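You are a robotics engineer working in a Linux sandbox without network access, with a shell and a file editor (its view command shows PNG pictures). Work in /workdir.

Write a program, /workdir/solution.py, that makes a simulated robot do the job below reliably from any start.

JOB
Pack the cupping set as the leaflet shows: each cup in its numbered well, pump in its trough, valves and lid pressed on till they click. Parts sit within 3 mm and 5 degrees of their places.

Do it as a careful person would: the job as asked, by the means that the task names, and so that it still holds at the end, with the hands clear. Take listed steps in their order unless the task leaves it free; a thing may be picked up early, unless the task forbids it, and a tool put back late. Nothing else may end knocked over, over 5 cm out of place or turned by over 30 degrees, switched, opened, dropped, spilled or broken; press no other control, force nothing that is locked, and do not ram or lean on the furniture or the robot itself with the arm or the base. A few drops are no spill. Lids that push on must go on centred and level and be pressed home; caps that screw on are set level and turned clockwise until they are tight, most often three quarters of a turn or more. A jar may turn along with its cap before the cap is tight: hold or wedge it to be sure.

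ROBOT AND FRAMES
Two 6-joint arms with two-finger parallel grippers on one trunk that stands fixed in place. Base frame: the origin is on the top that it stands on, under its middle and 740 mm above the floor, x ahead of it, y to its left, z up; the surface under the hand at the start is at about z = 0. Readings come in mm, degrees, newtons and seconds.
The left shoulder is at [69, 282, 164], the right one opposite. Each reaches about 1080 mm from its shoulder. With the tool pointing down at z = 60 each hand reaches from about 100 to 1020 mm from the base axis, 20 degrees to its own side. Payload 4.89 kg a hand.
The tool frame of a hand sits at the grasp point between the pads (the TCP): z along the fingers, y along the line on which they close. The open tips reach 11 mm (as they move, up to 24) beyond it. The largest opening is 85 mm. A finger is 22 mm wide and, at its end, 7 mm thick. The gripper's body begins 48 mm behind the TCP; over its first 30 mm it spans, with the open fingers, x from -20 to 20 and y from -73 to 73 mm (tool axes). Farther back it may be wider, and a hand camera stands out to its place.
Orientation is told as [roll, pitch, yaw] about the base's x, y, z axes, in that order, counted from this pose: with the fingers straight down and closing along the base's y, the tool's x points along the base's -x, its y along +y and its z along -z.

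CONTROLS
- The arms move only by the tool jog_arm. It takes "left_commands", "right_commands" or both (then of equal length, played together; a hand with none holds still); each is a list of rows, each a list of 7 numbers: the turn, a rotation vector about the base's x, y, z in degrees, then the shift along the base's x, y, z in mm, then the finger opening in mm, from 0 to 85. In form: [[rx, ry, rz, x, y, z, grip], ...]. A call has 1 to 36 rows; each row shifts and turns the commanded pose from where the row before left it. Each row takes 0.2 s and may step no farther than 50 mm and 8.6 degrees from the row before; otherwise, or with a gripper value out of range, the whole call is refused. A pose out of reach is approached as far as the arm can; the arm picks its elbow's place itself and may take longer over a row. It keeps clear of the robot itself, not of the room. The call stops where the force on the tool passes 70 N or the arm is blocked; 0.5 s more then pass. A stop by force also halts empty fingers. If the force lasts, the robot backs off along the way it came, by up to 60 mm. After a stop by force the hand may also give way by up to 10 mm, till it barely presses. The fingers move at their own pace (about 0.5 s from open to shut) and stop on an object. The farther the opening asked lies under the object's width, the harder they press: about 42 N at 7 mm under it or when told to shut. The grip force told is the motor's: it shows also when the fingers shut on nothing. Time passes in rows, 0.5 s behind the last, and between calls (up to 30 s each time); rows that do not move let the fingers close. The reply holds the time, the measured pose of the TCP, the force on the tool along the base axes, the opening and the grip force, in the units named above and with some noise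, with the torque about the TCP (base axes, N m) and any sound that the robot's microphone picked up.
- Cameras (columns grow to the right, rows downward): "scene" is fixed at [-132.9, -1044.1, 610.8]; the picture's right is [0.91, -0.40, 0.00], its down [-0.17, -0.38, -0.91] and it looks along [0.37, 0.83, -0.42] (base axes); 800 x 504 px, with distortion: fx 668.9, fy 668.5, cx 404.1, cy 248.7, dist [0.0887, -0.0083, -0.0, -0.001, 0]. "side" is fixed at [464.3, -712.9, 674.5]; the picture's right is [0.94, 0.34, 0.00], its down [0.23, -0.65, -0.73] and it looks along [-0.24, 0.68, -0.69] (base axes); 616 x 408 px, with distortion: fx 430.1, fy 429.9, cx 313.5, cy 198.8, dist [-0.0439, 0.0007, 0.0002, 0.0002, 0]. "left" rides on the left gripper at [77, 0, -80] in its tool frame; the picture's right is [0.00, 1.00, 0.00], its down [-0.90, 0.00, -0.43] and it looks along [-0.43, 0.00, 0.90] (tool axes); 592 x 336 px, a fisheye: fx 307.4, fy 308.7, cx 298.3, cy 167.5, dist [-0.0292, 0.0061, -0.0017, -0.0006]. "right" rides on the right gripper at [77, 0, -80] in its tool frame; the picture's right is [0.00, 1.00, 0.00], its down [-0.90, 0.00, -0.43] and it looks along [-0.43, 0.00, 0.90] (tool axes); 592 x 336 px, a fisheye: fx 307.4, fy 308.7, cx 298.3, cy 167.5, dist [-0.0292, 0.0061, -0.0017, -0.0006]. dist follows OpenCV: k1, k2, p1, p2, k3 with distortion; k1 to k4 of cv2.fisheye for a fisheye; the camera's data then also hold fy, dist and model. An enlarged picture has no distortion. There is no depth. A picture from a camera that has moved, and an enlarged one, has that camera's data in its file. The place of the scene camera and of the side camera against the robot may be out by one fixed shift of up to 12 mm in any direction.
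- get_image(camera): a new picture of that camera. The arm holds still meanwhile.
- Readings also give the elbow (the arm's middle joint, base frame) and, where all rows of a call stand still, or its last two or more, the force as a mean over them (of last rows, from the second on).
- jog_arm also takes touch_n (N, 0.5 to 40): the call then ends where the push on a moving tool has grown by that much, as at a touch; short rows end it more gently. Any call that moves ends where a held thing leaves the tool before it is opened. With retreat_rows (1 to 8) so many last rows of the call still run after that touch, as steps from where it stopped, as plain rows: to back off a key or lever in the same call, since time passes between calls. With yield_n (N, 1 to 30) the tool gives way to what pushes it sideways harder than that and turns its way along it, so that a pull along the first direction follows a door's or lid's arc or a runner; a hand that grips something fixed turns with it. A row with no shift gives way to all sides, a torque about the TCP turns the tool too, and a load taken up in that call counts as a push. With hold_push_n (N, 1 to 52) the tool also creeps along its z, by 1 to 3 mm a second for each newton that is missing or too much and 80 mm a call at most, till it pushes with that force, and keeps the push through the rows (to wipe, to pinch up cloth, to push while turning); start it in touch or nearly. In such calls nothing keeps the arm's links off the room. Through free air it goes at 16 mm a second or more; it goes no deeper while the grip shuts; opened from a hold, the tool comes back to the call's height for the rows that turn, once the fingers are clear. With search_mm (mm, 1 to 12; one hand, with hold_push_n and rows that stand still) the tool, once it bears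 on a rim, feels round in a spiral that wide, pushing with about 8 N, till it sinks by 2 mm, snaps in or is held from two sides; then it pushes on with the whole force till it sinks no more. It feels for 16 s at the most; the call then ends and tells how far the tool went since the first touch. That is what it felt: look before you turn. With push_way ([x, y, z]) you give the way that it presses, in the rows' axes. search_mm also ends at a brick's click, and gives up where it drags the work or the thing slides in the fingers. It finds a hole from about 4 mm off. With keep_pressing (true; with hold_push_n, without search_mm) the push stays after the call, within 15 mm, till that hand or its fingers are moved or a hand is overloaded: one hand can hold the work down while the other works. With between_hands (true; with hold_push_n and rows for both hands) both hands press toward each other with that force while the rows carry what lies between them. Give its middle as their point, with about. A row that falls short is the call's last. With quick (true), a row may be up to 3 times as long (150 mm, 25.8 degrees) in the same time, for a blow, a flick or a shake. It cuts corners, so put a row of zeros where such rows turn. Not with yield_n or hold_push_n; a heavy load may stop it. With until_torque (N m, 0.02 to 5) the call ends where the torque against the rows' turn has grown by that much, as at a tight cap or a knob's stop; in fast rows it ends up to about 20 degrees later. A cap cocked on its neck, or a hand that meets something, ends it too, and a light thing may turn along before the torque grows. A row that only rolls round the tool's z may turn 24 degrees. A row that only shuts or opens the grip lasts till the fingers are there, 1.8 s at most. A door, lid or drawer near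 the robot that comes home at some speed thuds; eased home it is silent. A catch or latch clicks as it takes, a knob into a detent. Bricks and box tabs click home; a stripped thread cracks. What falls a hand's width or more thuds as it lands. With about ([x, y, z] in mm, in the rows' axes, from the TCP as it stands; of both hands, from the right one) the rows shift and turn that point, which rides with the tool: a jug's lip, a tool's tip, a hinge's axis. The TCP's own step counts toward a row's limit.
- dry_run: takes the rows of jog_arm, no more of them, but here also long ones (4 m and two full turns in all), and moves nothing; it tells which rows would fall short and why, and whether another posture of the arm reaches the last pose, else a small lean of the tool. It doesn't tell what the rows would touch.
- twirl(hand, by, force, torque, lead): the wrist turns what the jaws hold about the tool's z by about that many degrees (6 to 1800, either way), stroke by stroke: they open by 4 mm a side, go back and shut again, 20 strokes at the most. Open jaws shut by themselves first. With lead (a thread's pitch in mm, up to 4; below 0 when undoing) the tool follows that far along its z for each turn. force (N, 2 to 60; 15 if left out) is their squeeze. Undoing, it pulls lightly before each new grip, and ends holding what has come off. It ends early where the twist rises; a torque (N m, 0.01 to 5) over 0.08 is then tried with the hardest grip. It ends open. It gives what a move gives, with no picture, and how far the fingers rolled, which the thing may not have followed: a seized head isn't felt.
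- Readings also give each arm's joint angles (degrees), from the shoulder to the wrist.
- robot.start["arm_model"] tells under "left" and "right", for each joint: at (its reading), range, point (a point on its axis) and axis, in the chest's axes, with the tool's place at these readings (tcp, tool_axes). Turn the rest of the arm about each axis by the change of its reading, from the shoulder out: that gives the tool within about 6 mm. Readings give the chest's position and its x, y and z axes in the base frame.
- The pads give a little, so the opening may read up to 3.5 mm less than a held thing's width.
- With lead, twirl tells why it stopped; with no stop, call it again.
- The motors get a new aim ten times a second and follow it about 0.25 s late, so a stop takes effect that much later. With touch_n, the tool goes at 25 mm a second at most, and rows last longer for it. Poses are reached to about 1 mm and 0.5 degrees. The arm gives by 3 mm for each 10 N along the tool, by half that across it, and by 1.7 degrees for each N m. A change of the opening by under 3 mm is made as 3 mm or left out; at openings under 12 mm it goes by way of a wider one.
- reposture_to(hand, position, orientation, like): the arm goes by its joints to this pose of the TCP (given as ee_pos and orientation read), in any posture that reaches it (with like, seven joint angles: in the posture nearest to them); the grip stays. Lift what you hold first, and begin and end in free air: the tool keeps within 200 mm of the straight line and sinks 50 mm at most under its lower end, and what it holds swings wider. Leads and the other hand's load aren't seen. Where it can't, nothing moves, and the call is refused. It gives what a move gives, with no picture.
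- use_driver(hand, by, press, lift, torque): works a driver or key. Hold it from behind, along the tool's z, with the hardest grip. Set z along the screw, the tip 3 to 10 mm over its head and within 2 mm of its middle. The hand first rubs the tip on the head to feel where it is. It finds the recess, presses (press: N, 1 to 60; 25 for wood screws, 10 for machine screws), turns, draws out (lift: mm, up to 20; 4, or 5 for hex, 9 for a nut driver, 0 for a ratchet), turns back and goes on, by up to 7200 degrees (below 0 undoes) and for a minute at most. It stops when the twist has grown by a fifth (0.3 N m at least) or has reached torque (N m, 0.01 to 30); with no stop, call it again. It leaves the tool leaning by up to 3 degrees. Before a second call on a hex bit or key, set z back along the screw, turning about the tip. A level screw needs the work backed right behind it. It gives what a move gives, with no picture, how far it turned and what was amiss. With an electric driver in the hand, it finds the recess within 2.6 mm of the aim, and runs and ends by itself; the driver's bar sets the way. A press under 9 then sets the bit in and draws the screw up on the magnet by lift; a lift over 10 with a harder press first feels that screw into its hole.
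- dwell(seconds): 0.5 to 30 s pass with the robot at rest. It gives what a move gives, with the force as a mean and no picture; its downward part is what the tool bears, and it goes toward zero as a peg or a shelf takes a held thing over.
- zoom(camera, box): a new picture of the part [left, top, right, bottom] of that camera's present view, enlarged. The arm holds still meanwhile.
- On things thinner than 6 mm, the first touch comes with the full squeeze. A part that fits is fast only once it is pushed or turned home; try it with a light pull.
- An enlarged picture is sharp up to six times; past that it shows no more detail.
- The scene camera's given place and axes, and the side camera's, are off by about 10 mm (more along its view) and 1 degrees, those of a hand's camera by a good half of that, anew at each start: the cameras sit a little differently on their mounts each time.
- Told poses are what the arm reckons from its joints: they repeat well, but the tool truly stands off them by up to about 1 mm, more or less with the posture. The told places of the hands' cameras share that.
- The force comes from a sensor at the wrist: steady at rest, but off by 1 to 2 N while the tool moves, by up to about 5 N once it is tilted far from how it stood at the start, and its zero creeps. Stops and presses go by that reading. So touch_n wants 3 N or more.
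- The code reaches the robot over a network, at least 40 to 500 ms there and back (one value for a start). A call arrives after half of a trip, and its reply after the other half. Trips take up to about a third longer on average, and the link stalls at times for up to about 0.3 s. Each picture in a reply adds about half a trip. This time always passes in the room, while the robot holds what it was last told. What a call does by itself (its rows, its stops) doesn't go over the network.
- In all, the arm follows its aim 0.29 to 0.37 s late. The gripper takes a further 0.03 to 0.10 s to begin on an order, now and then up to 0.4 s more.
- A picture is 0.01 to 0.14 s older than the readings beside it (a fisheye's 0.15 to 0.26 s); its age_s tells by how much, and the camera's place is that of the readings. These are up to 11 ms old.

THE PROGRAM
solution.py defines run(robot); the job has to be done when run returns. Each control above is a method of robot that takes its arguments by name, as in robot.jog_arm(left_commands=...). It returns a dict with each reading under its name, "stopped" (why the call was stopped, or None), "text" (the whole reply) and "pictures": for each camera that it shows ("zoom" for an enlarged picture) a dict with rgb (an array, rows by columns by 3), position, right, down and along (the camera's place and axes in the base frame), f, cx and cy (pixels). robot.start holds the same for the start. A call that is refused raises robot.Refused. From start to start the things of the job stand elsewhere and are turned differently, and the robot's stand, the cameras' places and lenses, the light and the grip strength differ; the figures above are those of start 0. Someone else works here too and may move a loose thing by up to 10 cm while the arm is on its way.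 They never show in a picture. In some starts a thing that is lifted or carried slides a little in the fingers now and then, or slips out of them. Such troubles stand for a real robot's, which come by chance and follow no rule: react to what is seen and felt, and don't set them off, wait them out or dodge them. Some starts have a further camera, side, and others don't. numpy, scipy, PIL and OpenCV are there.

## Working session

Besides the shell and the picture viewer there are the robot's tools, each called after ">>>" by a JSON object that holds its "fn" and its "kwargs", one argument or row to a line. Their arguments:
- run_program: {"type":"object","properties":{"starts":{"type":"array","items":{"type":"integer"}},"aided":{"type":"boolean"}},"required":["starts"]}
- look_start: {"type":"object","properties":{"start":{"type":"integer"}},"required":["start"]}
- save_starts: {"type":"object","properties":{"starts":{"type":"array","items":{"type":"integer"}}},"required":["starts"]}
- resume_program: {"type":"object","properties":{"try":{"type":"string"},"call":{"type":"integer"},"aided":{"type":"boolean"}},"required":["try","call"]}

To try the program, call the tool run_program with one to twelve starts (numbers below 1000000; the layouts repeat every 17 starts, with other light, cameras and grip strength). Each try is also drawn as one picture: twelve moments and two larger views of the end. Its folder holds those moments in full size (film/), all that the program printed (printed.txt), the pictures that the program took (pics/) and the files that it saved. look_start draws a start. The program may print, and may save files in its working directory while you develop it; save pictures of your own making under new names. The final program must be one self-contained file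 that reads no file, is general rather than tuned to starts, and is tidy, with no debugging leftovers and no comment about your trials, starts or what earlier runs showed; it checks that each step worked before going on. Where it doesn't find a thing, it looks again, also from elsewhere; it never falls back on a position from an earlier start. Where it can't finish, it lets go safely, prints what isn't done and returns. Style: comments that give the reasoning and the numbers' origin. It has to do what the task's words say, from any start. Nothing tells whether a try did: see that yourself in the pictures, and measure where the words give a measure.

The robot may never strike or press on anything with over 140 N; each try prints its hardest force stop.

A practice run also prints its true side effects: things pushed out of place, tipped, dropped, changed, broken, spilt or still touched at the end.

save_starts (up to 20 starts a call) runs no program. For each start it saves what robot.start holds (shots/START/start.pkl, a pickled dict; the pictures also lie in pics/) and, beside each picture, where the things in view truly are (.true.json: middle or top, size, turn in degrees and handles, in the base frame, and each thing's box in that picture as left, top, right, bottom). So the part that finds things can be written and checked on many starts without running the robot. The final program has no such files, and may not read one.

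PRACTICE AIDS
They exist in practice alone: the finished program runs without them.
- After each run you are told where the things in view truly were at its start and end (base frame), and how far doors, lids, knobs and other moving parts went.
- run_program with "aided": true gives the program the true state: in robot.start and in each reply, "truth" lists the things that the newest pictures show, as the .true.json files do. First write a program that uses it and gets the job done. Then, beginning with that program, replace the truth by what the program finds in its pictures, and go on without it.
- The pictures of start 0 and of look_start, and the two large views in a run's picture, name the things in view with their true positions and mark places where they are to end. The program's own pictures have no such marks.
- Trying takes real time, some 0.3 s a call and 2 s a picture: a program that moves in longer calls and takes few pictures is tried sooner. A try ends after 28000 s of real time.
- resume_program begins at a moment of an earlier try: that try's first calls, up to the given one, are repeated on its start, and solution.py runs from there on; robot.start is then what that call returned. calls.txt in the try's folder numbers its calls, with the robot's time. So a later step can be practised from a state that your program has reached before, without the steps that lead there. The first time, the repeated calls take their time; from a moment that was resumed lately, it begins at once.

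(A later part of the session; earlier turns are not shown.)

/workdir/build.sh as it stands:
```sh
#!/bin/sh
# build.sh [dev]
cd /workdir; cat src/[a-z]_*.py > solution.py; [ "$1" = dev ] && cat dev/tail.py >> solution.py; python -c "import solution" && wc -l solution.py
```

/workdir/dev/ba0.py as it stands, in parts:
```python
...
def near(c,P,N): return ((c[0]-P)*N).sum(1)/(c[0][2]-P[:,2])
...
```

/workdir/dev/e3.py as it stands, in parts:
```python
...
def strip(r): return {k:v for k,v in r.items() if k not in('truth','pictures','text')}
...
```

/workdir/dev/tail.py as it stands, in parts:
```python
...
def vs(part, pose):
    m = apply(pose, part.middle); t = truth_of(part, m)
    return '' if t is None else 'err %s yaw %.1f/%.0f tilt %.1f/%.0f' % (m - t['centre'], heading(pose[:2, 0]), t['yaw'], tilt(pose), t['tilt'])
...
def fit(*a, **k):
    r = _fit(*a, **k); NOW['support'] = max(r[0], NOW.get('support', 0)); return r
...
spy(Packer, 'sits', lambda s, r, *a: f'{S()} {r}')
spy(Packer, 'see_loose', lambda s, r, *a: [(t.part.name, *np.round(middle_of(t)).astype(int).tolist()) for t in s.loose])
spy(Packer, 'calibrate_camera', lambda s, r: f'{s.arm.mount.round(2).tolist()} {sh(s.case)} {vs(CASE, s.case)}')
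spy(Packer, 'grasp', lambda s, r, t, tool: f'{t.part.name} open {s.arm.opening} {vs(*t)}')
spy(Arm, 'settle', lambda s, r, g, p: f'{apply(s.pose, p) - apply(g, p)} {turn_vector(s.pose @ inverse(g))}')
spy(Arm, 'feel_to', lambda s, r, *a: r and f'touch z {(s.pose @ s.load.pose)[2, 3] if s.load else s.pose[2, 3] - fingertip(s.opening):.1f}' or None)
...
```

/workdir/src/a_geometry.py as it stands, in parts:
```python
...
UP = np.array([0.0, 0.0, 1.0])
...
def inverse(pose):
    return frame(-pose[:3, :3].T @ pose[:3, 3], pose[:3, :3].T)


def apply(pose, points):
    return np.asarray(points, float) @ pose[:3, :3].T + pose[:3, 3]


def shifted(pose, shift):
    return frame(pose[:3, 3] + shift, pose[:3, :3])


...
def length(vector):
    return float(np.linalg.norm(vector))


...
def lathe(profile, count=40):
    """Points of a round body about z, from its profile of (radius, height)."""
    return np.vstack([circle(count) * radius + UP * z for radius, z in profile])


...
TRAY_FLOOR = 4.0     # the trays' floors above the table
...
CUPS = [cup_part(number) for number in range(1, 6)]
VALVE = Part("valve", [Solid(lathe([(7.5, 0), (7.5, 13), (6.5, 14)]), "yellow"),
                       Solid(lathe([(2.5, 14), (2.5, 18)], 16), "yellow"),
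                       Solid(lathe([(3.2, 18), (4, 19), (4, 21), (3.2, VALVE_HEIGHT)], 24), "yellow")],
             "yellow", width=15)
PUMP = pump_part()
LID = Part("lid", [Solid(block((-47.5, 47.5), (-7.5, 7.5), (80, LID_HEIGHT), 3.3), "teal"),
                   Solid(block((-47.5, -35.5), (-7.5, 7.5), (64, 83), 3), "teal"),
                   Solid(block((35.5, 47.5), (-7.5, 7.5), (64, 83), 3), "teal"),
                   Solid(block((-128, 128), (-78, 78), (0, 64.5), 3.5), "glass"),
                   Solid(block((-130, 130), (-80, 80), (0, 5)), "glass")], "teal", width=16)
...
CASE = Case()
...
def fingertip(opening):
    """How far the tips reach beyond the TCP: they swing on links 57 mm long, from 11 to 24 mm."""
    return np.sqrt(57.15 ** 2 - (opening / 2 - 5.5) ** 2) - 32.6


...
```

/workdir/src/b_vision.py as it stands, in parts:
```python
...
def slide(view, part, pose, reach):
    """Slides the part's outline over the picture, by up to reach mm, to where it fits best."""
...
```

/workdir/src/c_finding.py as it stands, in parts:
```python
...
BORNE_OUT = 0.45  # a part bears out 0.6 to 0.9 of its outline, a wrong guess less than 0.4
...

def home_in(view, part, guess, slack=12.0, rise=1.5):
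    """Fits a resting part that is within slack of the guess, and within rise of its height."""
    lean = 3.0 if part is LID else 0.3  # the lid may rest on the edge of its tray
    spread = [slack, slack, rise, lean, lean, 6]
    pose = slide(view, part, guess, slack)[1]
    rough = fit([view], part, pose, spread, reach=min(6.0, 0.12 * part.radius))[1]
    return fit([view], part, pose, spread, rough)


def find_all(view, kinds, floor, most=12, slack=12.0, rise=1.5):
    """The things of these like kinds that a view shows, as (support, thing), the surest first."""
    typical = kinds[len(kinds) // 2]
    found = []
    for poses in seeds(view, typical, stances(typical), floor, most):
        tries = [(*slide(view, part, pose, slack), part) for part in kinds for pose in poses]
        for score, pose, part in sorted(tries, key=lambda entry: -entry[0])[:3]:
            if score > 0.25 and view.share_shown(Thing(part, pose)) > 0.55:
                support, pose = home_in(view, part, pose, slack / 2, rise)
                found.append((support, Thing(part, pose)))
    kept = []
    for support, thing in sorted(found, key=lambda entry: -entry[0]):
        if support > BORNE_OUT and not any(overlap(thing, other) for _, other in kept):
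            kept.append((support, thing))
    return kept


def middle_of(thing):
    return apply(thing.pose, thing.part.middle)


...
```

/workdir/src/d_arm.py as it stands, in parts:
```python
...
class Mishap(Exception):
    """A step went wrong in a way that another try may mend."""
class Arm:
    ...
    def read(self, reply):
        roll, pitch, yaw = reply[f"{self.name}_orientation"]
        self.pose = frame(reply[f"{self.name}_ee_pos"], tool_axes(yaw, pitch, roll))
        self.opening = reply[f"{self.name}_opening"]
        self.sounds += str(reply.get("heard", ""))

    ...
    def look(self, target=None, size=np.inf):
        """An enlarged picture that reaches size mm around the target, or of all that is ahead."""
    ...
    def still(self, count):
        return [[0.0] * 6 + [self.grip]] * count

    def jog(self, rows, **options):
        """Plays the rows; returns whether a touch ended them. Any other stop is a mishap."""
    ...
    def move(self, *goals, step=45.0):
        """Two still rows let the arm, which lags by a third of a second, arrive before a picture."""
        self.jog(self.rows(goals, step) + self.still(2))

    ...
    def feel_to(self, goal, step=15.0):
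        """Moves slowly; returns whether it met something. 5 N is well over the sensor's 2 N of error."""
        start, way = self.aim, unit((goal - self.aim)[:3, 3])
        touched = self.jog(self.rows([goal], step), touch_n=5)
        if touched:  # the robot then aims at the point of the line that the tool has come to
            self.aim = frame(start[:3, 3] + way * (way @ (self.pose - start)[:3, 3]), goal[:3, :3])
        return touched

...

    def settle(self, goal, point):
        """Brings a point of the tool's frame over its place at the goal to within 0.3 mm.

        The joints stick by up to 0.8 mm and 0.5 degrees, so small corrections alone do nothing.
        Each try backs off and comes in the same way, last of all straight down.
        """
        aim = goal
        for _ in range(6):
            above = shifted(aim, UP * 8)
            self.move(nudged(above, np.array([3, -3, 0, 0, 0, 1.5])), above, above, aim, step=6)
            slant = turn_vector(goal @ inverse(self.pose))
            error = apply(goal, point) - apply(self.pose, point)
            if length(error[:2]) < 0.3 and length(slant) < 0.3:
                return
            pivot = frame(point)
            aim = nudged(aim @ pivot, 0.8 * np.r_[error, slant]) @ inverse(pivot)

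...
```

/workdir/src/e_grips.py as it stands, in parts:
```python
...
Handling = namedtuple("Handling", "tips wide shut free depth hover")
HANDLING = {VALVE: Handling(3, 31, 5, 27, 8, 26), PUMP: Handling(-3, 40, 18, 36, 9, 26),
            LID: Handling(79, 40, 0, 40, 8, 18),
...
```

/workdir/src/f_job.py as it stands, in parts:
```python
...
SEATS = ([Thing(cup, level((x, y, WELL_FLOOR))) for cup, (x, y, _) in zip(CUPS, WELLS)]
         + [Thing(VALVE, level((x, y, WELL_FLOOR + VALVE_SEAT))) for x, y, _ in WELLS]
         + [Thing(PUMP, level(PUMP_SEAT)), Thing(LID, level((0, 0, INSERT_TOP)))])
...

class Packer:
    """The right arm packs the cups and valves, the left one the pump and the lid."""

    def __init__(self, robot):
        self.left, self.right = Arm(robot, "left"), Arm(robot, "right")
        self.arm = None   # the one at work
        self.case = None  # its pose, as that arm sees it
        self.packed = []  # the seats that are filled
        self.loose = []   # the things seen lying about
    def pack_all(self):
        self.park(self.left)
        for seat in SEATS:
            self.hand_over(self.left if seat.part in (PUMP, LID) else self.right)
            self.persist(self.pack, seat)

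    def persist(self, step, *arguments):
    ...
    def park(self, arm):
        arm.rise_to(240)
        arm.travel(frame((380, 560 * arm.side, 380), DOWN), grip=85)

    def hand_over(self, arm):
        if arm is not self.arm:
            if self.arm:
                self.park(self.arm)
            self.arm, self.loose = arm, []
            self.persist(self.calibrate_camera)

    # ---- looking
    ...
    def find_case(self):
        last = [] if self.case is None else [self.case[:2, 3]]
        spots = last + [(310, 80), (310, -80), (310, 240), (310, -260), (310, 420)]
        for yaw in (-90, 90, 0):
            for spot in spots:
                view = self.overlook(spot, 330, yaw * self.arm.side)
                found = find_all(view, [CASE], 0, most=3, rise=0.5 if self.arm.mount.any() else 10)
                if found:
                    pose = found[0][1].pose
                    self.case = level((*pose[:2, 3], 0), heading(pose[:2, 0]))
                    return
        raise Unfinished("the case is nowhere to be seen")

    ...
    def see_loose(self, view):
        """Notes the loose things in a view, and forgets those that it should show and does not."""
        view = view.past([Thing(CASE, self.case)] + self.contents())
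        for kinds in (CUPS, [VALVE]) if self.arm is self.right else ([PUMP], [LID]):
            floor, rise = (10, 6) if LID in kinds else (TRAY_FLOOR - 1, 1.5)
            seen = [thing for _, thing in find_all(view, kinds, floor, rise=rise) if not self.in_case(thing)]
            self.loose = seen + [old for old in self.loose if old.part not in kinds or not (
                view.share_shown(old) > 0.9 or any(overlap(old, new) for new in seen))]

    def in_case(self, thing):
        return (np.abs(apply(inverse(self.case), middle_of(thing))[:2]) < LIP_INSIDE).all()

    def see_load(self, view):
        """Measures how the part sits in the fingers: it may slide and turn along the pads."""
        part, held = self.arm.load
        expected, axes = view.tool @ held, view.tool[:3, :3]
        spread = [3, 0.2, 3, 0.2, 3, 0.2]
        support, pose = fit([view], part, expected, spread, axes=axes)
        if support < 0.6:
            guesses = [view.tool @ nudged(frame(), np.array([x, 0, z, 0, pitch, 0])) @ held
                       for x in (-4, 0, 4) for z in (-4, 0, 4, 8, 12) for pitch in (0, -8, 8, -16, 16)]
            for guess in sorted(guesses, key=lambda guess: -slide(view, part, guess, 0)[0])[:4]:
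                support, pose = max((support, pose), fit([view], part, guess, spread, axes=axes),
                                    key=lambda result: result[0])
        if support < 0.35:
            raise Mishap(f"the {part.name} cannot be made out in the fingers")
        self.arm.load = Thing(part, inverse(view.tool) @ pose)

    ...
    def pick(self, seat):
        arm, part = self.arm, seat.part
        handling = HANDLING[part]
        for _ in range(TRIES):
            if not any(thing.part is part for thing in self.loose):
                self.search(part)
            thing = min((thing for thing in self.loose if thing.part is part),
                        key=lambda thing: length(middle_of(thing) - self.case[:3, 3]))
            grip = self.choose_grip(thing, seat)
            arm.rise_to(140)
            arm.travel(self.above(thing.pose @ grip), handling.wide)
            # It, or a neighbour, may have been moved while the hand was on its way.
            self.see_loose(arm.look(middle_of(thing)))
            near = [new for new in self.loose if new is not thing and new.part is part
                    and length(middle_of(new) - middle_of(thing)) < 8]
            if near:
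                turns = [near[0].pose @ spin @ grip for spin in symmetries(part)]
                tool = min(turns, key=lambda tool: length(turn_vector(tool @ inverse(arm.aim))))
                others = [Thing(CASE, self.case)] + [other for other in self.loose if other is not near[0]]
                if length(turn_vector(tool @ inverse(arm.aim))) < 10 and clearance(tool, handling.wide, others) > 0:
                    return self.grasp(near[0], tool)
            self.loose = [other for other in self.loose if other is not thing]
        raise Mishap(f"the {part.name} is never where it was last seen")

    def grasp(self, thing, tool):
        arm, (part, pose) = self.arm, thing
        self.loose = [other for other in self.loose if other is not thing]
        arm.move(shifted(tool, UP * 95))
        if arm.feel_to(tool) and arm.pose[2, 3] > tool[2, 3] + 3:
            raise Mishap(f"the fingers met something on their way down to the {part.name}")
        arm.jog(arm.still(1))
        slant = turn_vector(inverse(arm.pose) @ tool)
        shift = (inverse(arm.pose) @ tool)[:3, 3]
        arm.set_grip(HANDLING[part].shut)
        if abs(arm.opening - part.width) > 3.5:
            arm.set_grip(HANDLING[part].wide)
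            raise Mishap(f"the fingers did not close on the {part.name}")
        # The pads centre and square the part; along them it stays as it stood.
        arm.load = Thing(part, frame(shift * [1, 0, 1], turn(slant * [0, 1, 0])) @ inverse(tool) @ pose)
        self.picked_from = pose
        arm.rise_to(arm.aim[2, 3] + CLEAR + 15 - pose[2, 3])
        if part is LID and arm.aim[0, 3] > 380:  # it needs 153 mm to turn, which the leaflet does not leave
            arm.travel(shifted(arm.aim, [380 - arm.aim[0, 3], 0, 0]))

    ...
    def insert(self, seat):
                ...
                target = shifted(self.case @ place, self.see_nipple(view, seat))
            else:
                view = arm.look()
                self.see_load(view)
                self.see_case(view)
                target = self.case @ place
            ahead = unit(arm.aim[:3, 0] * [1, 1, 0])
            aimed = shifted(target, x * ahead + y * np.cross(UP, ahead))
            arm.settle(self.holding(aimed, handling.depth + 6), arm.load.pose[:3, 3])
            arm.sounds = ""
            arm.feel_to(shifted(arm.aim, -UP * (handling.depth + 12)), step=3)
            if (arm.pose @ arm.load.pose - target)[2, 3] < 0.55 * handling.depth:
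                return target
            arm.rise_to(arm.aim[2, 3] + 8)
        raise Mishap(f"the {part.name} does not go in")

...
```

```bash
cd /workdir; python - <<'E'
s=open('src/a_geometry.py').read()
s=s.replace("lathe([(7.5, 0), (7.5, 13), (6.5, 14)])","lathe([(7.45, 0), (7.45, 13), (6.45, 14)])")
open('src/a_geometry.py','w').write(s)

s=open('src/c_finding.py').read()
a=s.index('def home_in'); b=s.index('def find_all')
s=s[:a]+'''def resting_spread(part, slack, rise):
    lean = 3.0 if part is LID else 0.3  # the lid may rest on the edge of its tray
    return [slack, slack, rise, lean, lean, 6]


def home_in(view, part, guess, slack, rise):
    """Fits a resting part that is within slack of the guess, and within rise of its height."""
    results = []
    for change in (0, -0.5, 0.5, -1, 1) if rise > 5 else [0]:
        pose = slide(view, part, shifted(guess, UP * change * rise), slack)[1]
        spread = resting_spread(part, slack, rise)
        rough = fit([view], part, pose, spread, reach=min(6.0, 0.12 * part.radius))[1]
        results.append(fit([view], part, pose, spread, rough))
        if results[-1][0] > 0.85:
            break
    return max(results, key=lambda result: result[0])


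'''+s[b:]
s=s.replace("def find_all(view, kinds, floor, most=12, slack=12.0, rise=1.5):","def find_all(view, kinds, floor, rise, most=12, slack=12.0):")
open('src/c_finding.py','w').write(s)

s=open('src/d_arm.py').read()
s=s.replace('''to within 0.3 mm.
''','''to within 0.4 mm.
''').replace("if length(error[:2]) < 0.3 and length(slant) < 0.3:","if length(error[:2]) < 0.4 and length(slant) < leeway:").replace("def settle(self, goal, point):","def settle(self, goal, point, leeway):").replace("for _ in range(6):\n            above","for _ in range(5):\n            above")
open('src/d_arm.py','w').write(s)

s=open('src/e_grips.py').read()
s=s.replace("Handling(3, 31, 5, 27, 8, 26)","Handling(3, 31, 5, 27, 8, 36)")
open('src/e_grips.py','w').write(s)

s=open('src/f_job.py').read()
s=s.replace('''        self.park(self.left)
        for seat in SEATS:''','''        self.park(self.right)
        for arm in (self.left, self.right):
            self.hand_over(arm)
            self.persist(self.calibrate_camera)
        for seat in SEATS:''')
s=s.replace('''            self.arm, self.loose = arm, []
            self.persist(self.calibrate_camera)
''','''            self.arm, self.loose = arm, []
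''')
s=s.replace("find_all(view, [CASE], 0, most=3, rise=0.5 if self.arm.mount.any() else 10)","find_all(view, [CASE], 0, 0.5 if self.arm.mount.any() else 10, most=3)")
s=s.replace('''            floor, rise = (10, 6) if LID in kinds else (TRAY_FLOOR - 1, 1.5)
            seen = [thing for _, thing in find_all(view, kinds, floor, rise=rise) if not self.in_case(thing)]''','''            seen = [thing for _, thing in find_all(view, kinds, *resting_height(kinds[0]))
                    if not self.in_case(thing)]''')
s=s.replace('''class Packer:''','''def resting_height(part):
    """Where a loose part's underside is expected, and give or take how much. The lid lies on rails."""
    return (10, 6) if part is LID else (TRAY_FLOOR, 2.5 if part is PUMP else 1.0)


class Packer:''')
s=s.replace("        spread = [3, 0.2, 3, 0.2, 3, 0.2]\n","        spread = [0.05, 0.2, 3, 0.2, 0.2, 0.2] if part is VALVE else [3, 0.2, 3, 0.2, 3, 0.2]\n")
s=s.replace("            self.see_loose(arm.look(middle_of(thing)))\n","            view = arm.look(middle_of(thing))\n            self.see_loose(view)\n")
s=s.replace("return self.grasp(near[0], tool)","return self.grasp(near[0], tool, view)")
a=s.index('    def grasp(self'); b=s.index('        arm.jog(arm.still(1))\n        slant')
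s=s[:a]+'''    def grasp(self, thing, tool, far_view):
        arm, (part, seen) = self.arm, thing
        self.loose = [other for other in self.loose if other is not thing]
        # A last look from just over its top: it must still be there, and two views tell its height.
        over = UP * (apply(seen, part.points)[:, 2].max() + 14 - apply(tool, UP * fingertip(part.width))[2])
        if arm.feel_to(shifted(tool, over)):
            raise Mishap(f"the fingers met something above the {part.name}")
        arm.jog(arm.still(2))
        view = arm.look(middle_of(thing), 2.5 * part.radius)
        spread = resting_spread(part, 3, resting_height(part)[1])
        if fit([view], part, seen, spread)[0] < BORNE_OUT:
            raise Mishap(f"the {part.name} is no longer under the fingers")
        pose = fit([far_view, view], part, seen, spread[:5] + [0.01 if part.width == 15 or part in CUPS else 2])[1]
        tool = pose @ inverse(seen) @ tool
        arm.move(shifted(tool, over))
        if arm.feel_to(tool) and arm.pose[2, 3] > tool[2, 3] + 3:
            raise Mishap(f"the fingers met something on their way down to the {part.name}")
'''+s[b:]
s=s.replace("arm.load.pose[:3, 3])\n            arm.sounds","arm.load.pose[:3, 3], 0.3 if part is LID else 0.7)\n            arm.sounds")
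open('src/f_job.py','w').write(s)
s=open('dev/tail.py').read()
s=s.replace("lambda s, r, t, tool: f'{t.part.name} open {s.arm.opening} {vs(*t)}'","lambda s, r, t, *a: f'{t.part.name} open {s.arm.opening} {vs(t.part, s.picked_from)} held {s.arm.load.pose[:3, 3]}'").replace("lambda s, r, g, p:","lambda s, r, g, p, l:")
s=s.replace("[(t.part.name, *np.round(middle_of(t)).astype(int).tolist()) for t in s.loose]","' '.join('%s(%.0f,%.0f)' % (t.part.name[0] + t.part.name[4:5].strip('e'), *middle_of(t)[:2]) for t in s.loose)")
open('dev/tail.py','w').write(s)
E
./build.sh dev
```

```text
1302 solution.py
```

>>> {"fn": "run_program", "kwargs": {
  "starts": [1,2],
  "aided": true
}}

```text
start 1: the program ran to its end; ended at 535 s after 350 calls; force stops 0; side effects: none; picture: runs/017_start1/film.png
truly, at the start (base frame, mm): cupping case middle [258.0, 98.0, 17.0], turned -30.0 degrees; largest suction cup middle [380.0, -323.0, 36.0], turned -103.0 degrees; large suction cup middle [416.0, -168.0, 36.0], turned -103.0 degrees; middle suction cup middle [305.0, -270.0, 36.0], turned -103.0 degrees; small suction cup middle [403.0, -247.0, 36.0], turned -103.0 degrees; smallest suction cup middle [333.0, -174.0, 36.0], turned -103.0 degrees; hand suction pump middle [184.0, 371.0, 14.0], turned -87.0 degrees; yellow valve middle [244.0, -115.0, 15.0], turned 77.0 degrees; yellow valve middle [233.0, -160.0, 15.0], turned 77.0 degrees; yellow valve middle [223.0, -204.0, 15.0], turned 77.0 degrees; yellow valve middle [212.0, -249.0, 15.0], turned 77.0 degrees; yellow valve middle [202.0, -294.0, 15.0], turned 77.0 degrees; cupping case lid middle [421.0, 398.0, 62.0], turned -91.0 degrees; black pump tray middle [366.0, 399.0, 7.0], turned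 -91.0 degrees; cupping set leaflet middle [634.0, 98.0, 133.0], turned -90.0 degrees; black cupping tray middle [306.0, -224.0, 6.0], turned -103.0 degrees
truly, at the end (base frame, mm): cupping case middle [258.0, 98.0, 17.0], turned -30.0 degrees; largest suction cup middle [200.0, 174.0, 38.0], turned -104.0 degrees; large suction cup middle [260.0, 139.0, 38.0], turned -101.0 degrees; middle suction cup middle [314.0, 107.0, 38.0], turned -42.0 degrees; small suction cup middle [362.0, 79.0, 38.0], turned -136.0 degrees; smallest suction cup middle [325.0, 17.0, 38.0], turned -102.0 degrees; hand suction pump middle [184.0, 371.0, 14.0], turned -87.0 degrees; yellow valve middle [200.0, 174.0, 73.0], turned 76.0 degrees; yellow valve middle [260.0, 139.0, 73.0], turned 79.0 degrees; yellow valve middle [314.0, 107.0, 73.0], turned 80.0 degrees; yellow valve middle [362.0, 79.0, 73.0], turned 77.0 degrees; yellow valve middle [325.0, 17.0, 73.0], turned 76.0 degrees; cupping case lid middle [421.0, 398.0, 62.0], turned -91.0 degrees; black pump tray middle [366.0, 399.0, 7.0], turned -91.0 degrees; yellow t-shirt middle [293.0, -521.0, 32.0], its own corners (two of the hem, then the upper outer ends) [[214.0, -525.0, 1.0], [286.0, -517.0, 1.0], [342.0, -619.0, 1.0], [238.0, -444.0, 1.0]], the middle of its top edge [377.0, -544.0, 5.0], 20% lying open; cupping set leaflet middle [634.0, 98.0, 133.0], turned -90.0 degrees
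535 there is no room to grip the pump; trying again
535 there is no room to grip the pump; trying again
535 there is no room to grip the pump; trying again
535 there is no room to grip the pump; trying again
535 there is no room to grip the pump; trying again
535 there is no room to grip the pump; trying again
535 Not finished (a step failed again and again). Still to pack: pump, lid.

start 2: the program ran to its end; ended at 557 s after 354 calls; force stops 0; side effects: none; picture: runs/017_start2/film.png
truly, at the start (base frame, mm): cupping case middle [320.0, 130.0, 17.0], turned 22.0 degrees; largest suction cup middle [412.0, -243.0, 36.0], turned -92.0 degrees; large suction cup middle [418.0, -83.0, 36.0], turned -92.0 degrees; middle suction cup middle [329.0, -205.0, 36.0], turned -92.0 degrees; small suction cup middle [420.0, -163.0, 36.0], turned -92.0 degrees; smallest suction cup middle [337.0, -105.0, 36.0], turned -92.0 degrees; hand suction pump middle [275.0, 465.0, 18.0], turned 100.0 degrees; yellow valve middle [239.0, -64.0, 15.0], turned 88.0 degrees; yellow valve middle [237.0, -110.0, 15.0], turned 88.0 degrees; yellow valve middle [235.0, -156.0, 15.0], turned 88.0 degrees; yellow valve middle [234.0, -202.0, 15.0], turned 88.0 degrees; yellow valve middle [232.0, -248.0, 15.0], turned 88.0 degrees; cupping case lid middle [410.0, 445.0, 62.0], turned -90.0 degrees; cupping set leaflet middle [633.0, 155.0, 133.0], turned -93.0 degrees; black pump tray middle [355.0, 445.0, 7.0], turned -90.0 degrees; black cupping tray middle [320.0, -159.0, 6.0], turned -92.0 degrees
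truly, at the end (base frame, mm): cupping case middle [320.0, 130.0, 17.0], turned 22.0 degrees; largest suction cup middle [224.0, 131.0, 38.0], turned -99.0 degrees; large suction cup middle [289.0, 157.0, 38.0], turned -70.0 degrees; middle suction cup middle [347.0, 180.0, 38.0], turned -70.0 degrees; small suction cup middle [399.0, 201.0, 38.0], turned -54.0 degrees; smallest suction cup middle [426.0, 133.0, 38.0], turned -85.0 degrees; hand suction pump middle [275.0, 465.0, 18.0], turned 100.0 degrees; yellow valve middle [224.0, 131.0, 73.0], turned 97.0 degrees; yellow valve middle [289.0, 157.0, 73.0], turned 81.0 degrees; yellow valve middle [347.0, 180.0, 73.0], turned 80.0 degrees; yellow valve middle [399.0, 201.0, 73.0], turned 95.0 degrees; yellow valve middle [426.0, 133.0, 73.0], turned 95.0 degrees; cupping case lid middle [410.0, 445.0, 62.0], turned -90.0 degrees; black pump tray middle [355.0, 445.0, 7.0], turned -90.0 degrees; yellow t-shirt middle [293.0, -471.0, 32.0], its own corners (two of the hem, then the upper outer ends) [[214.0, -475.0, 1.0], [286.0, -467.0, 1.0], [342.0, -569.0, 1.0], [238.0, -394.0, 1.0]], the middle of its top edge [377.0, -494.0, 5.0], 20% lying open; cupping set leaflet middle [633.0, 155.0, 133.0], turned -93.0 degrees
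557 there is no room to grip the pump; trying again
557 there is no room to grip the pump; trying again
557 there is no room to grip the pump; trying again
557 there is no room to grip the pump; trying again
557 there is no room to grip the pump; trying again
557 there is no room to grip the pump; trying again
557 Not finished (a step failed again and again). Still to pack: pump, lid.
```

```bash
cd /workdir; ls runs | tail -3
```

```text
016_start0
017_start1
017_start2
```

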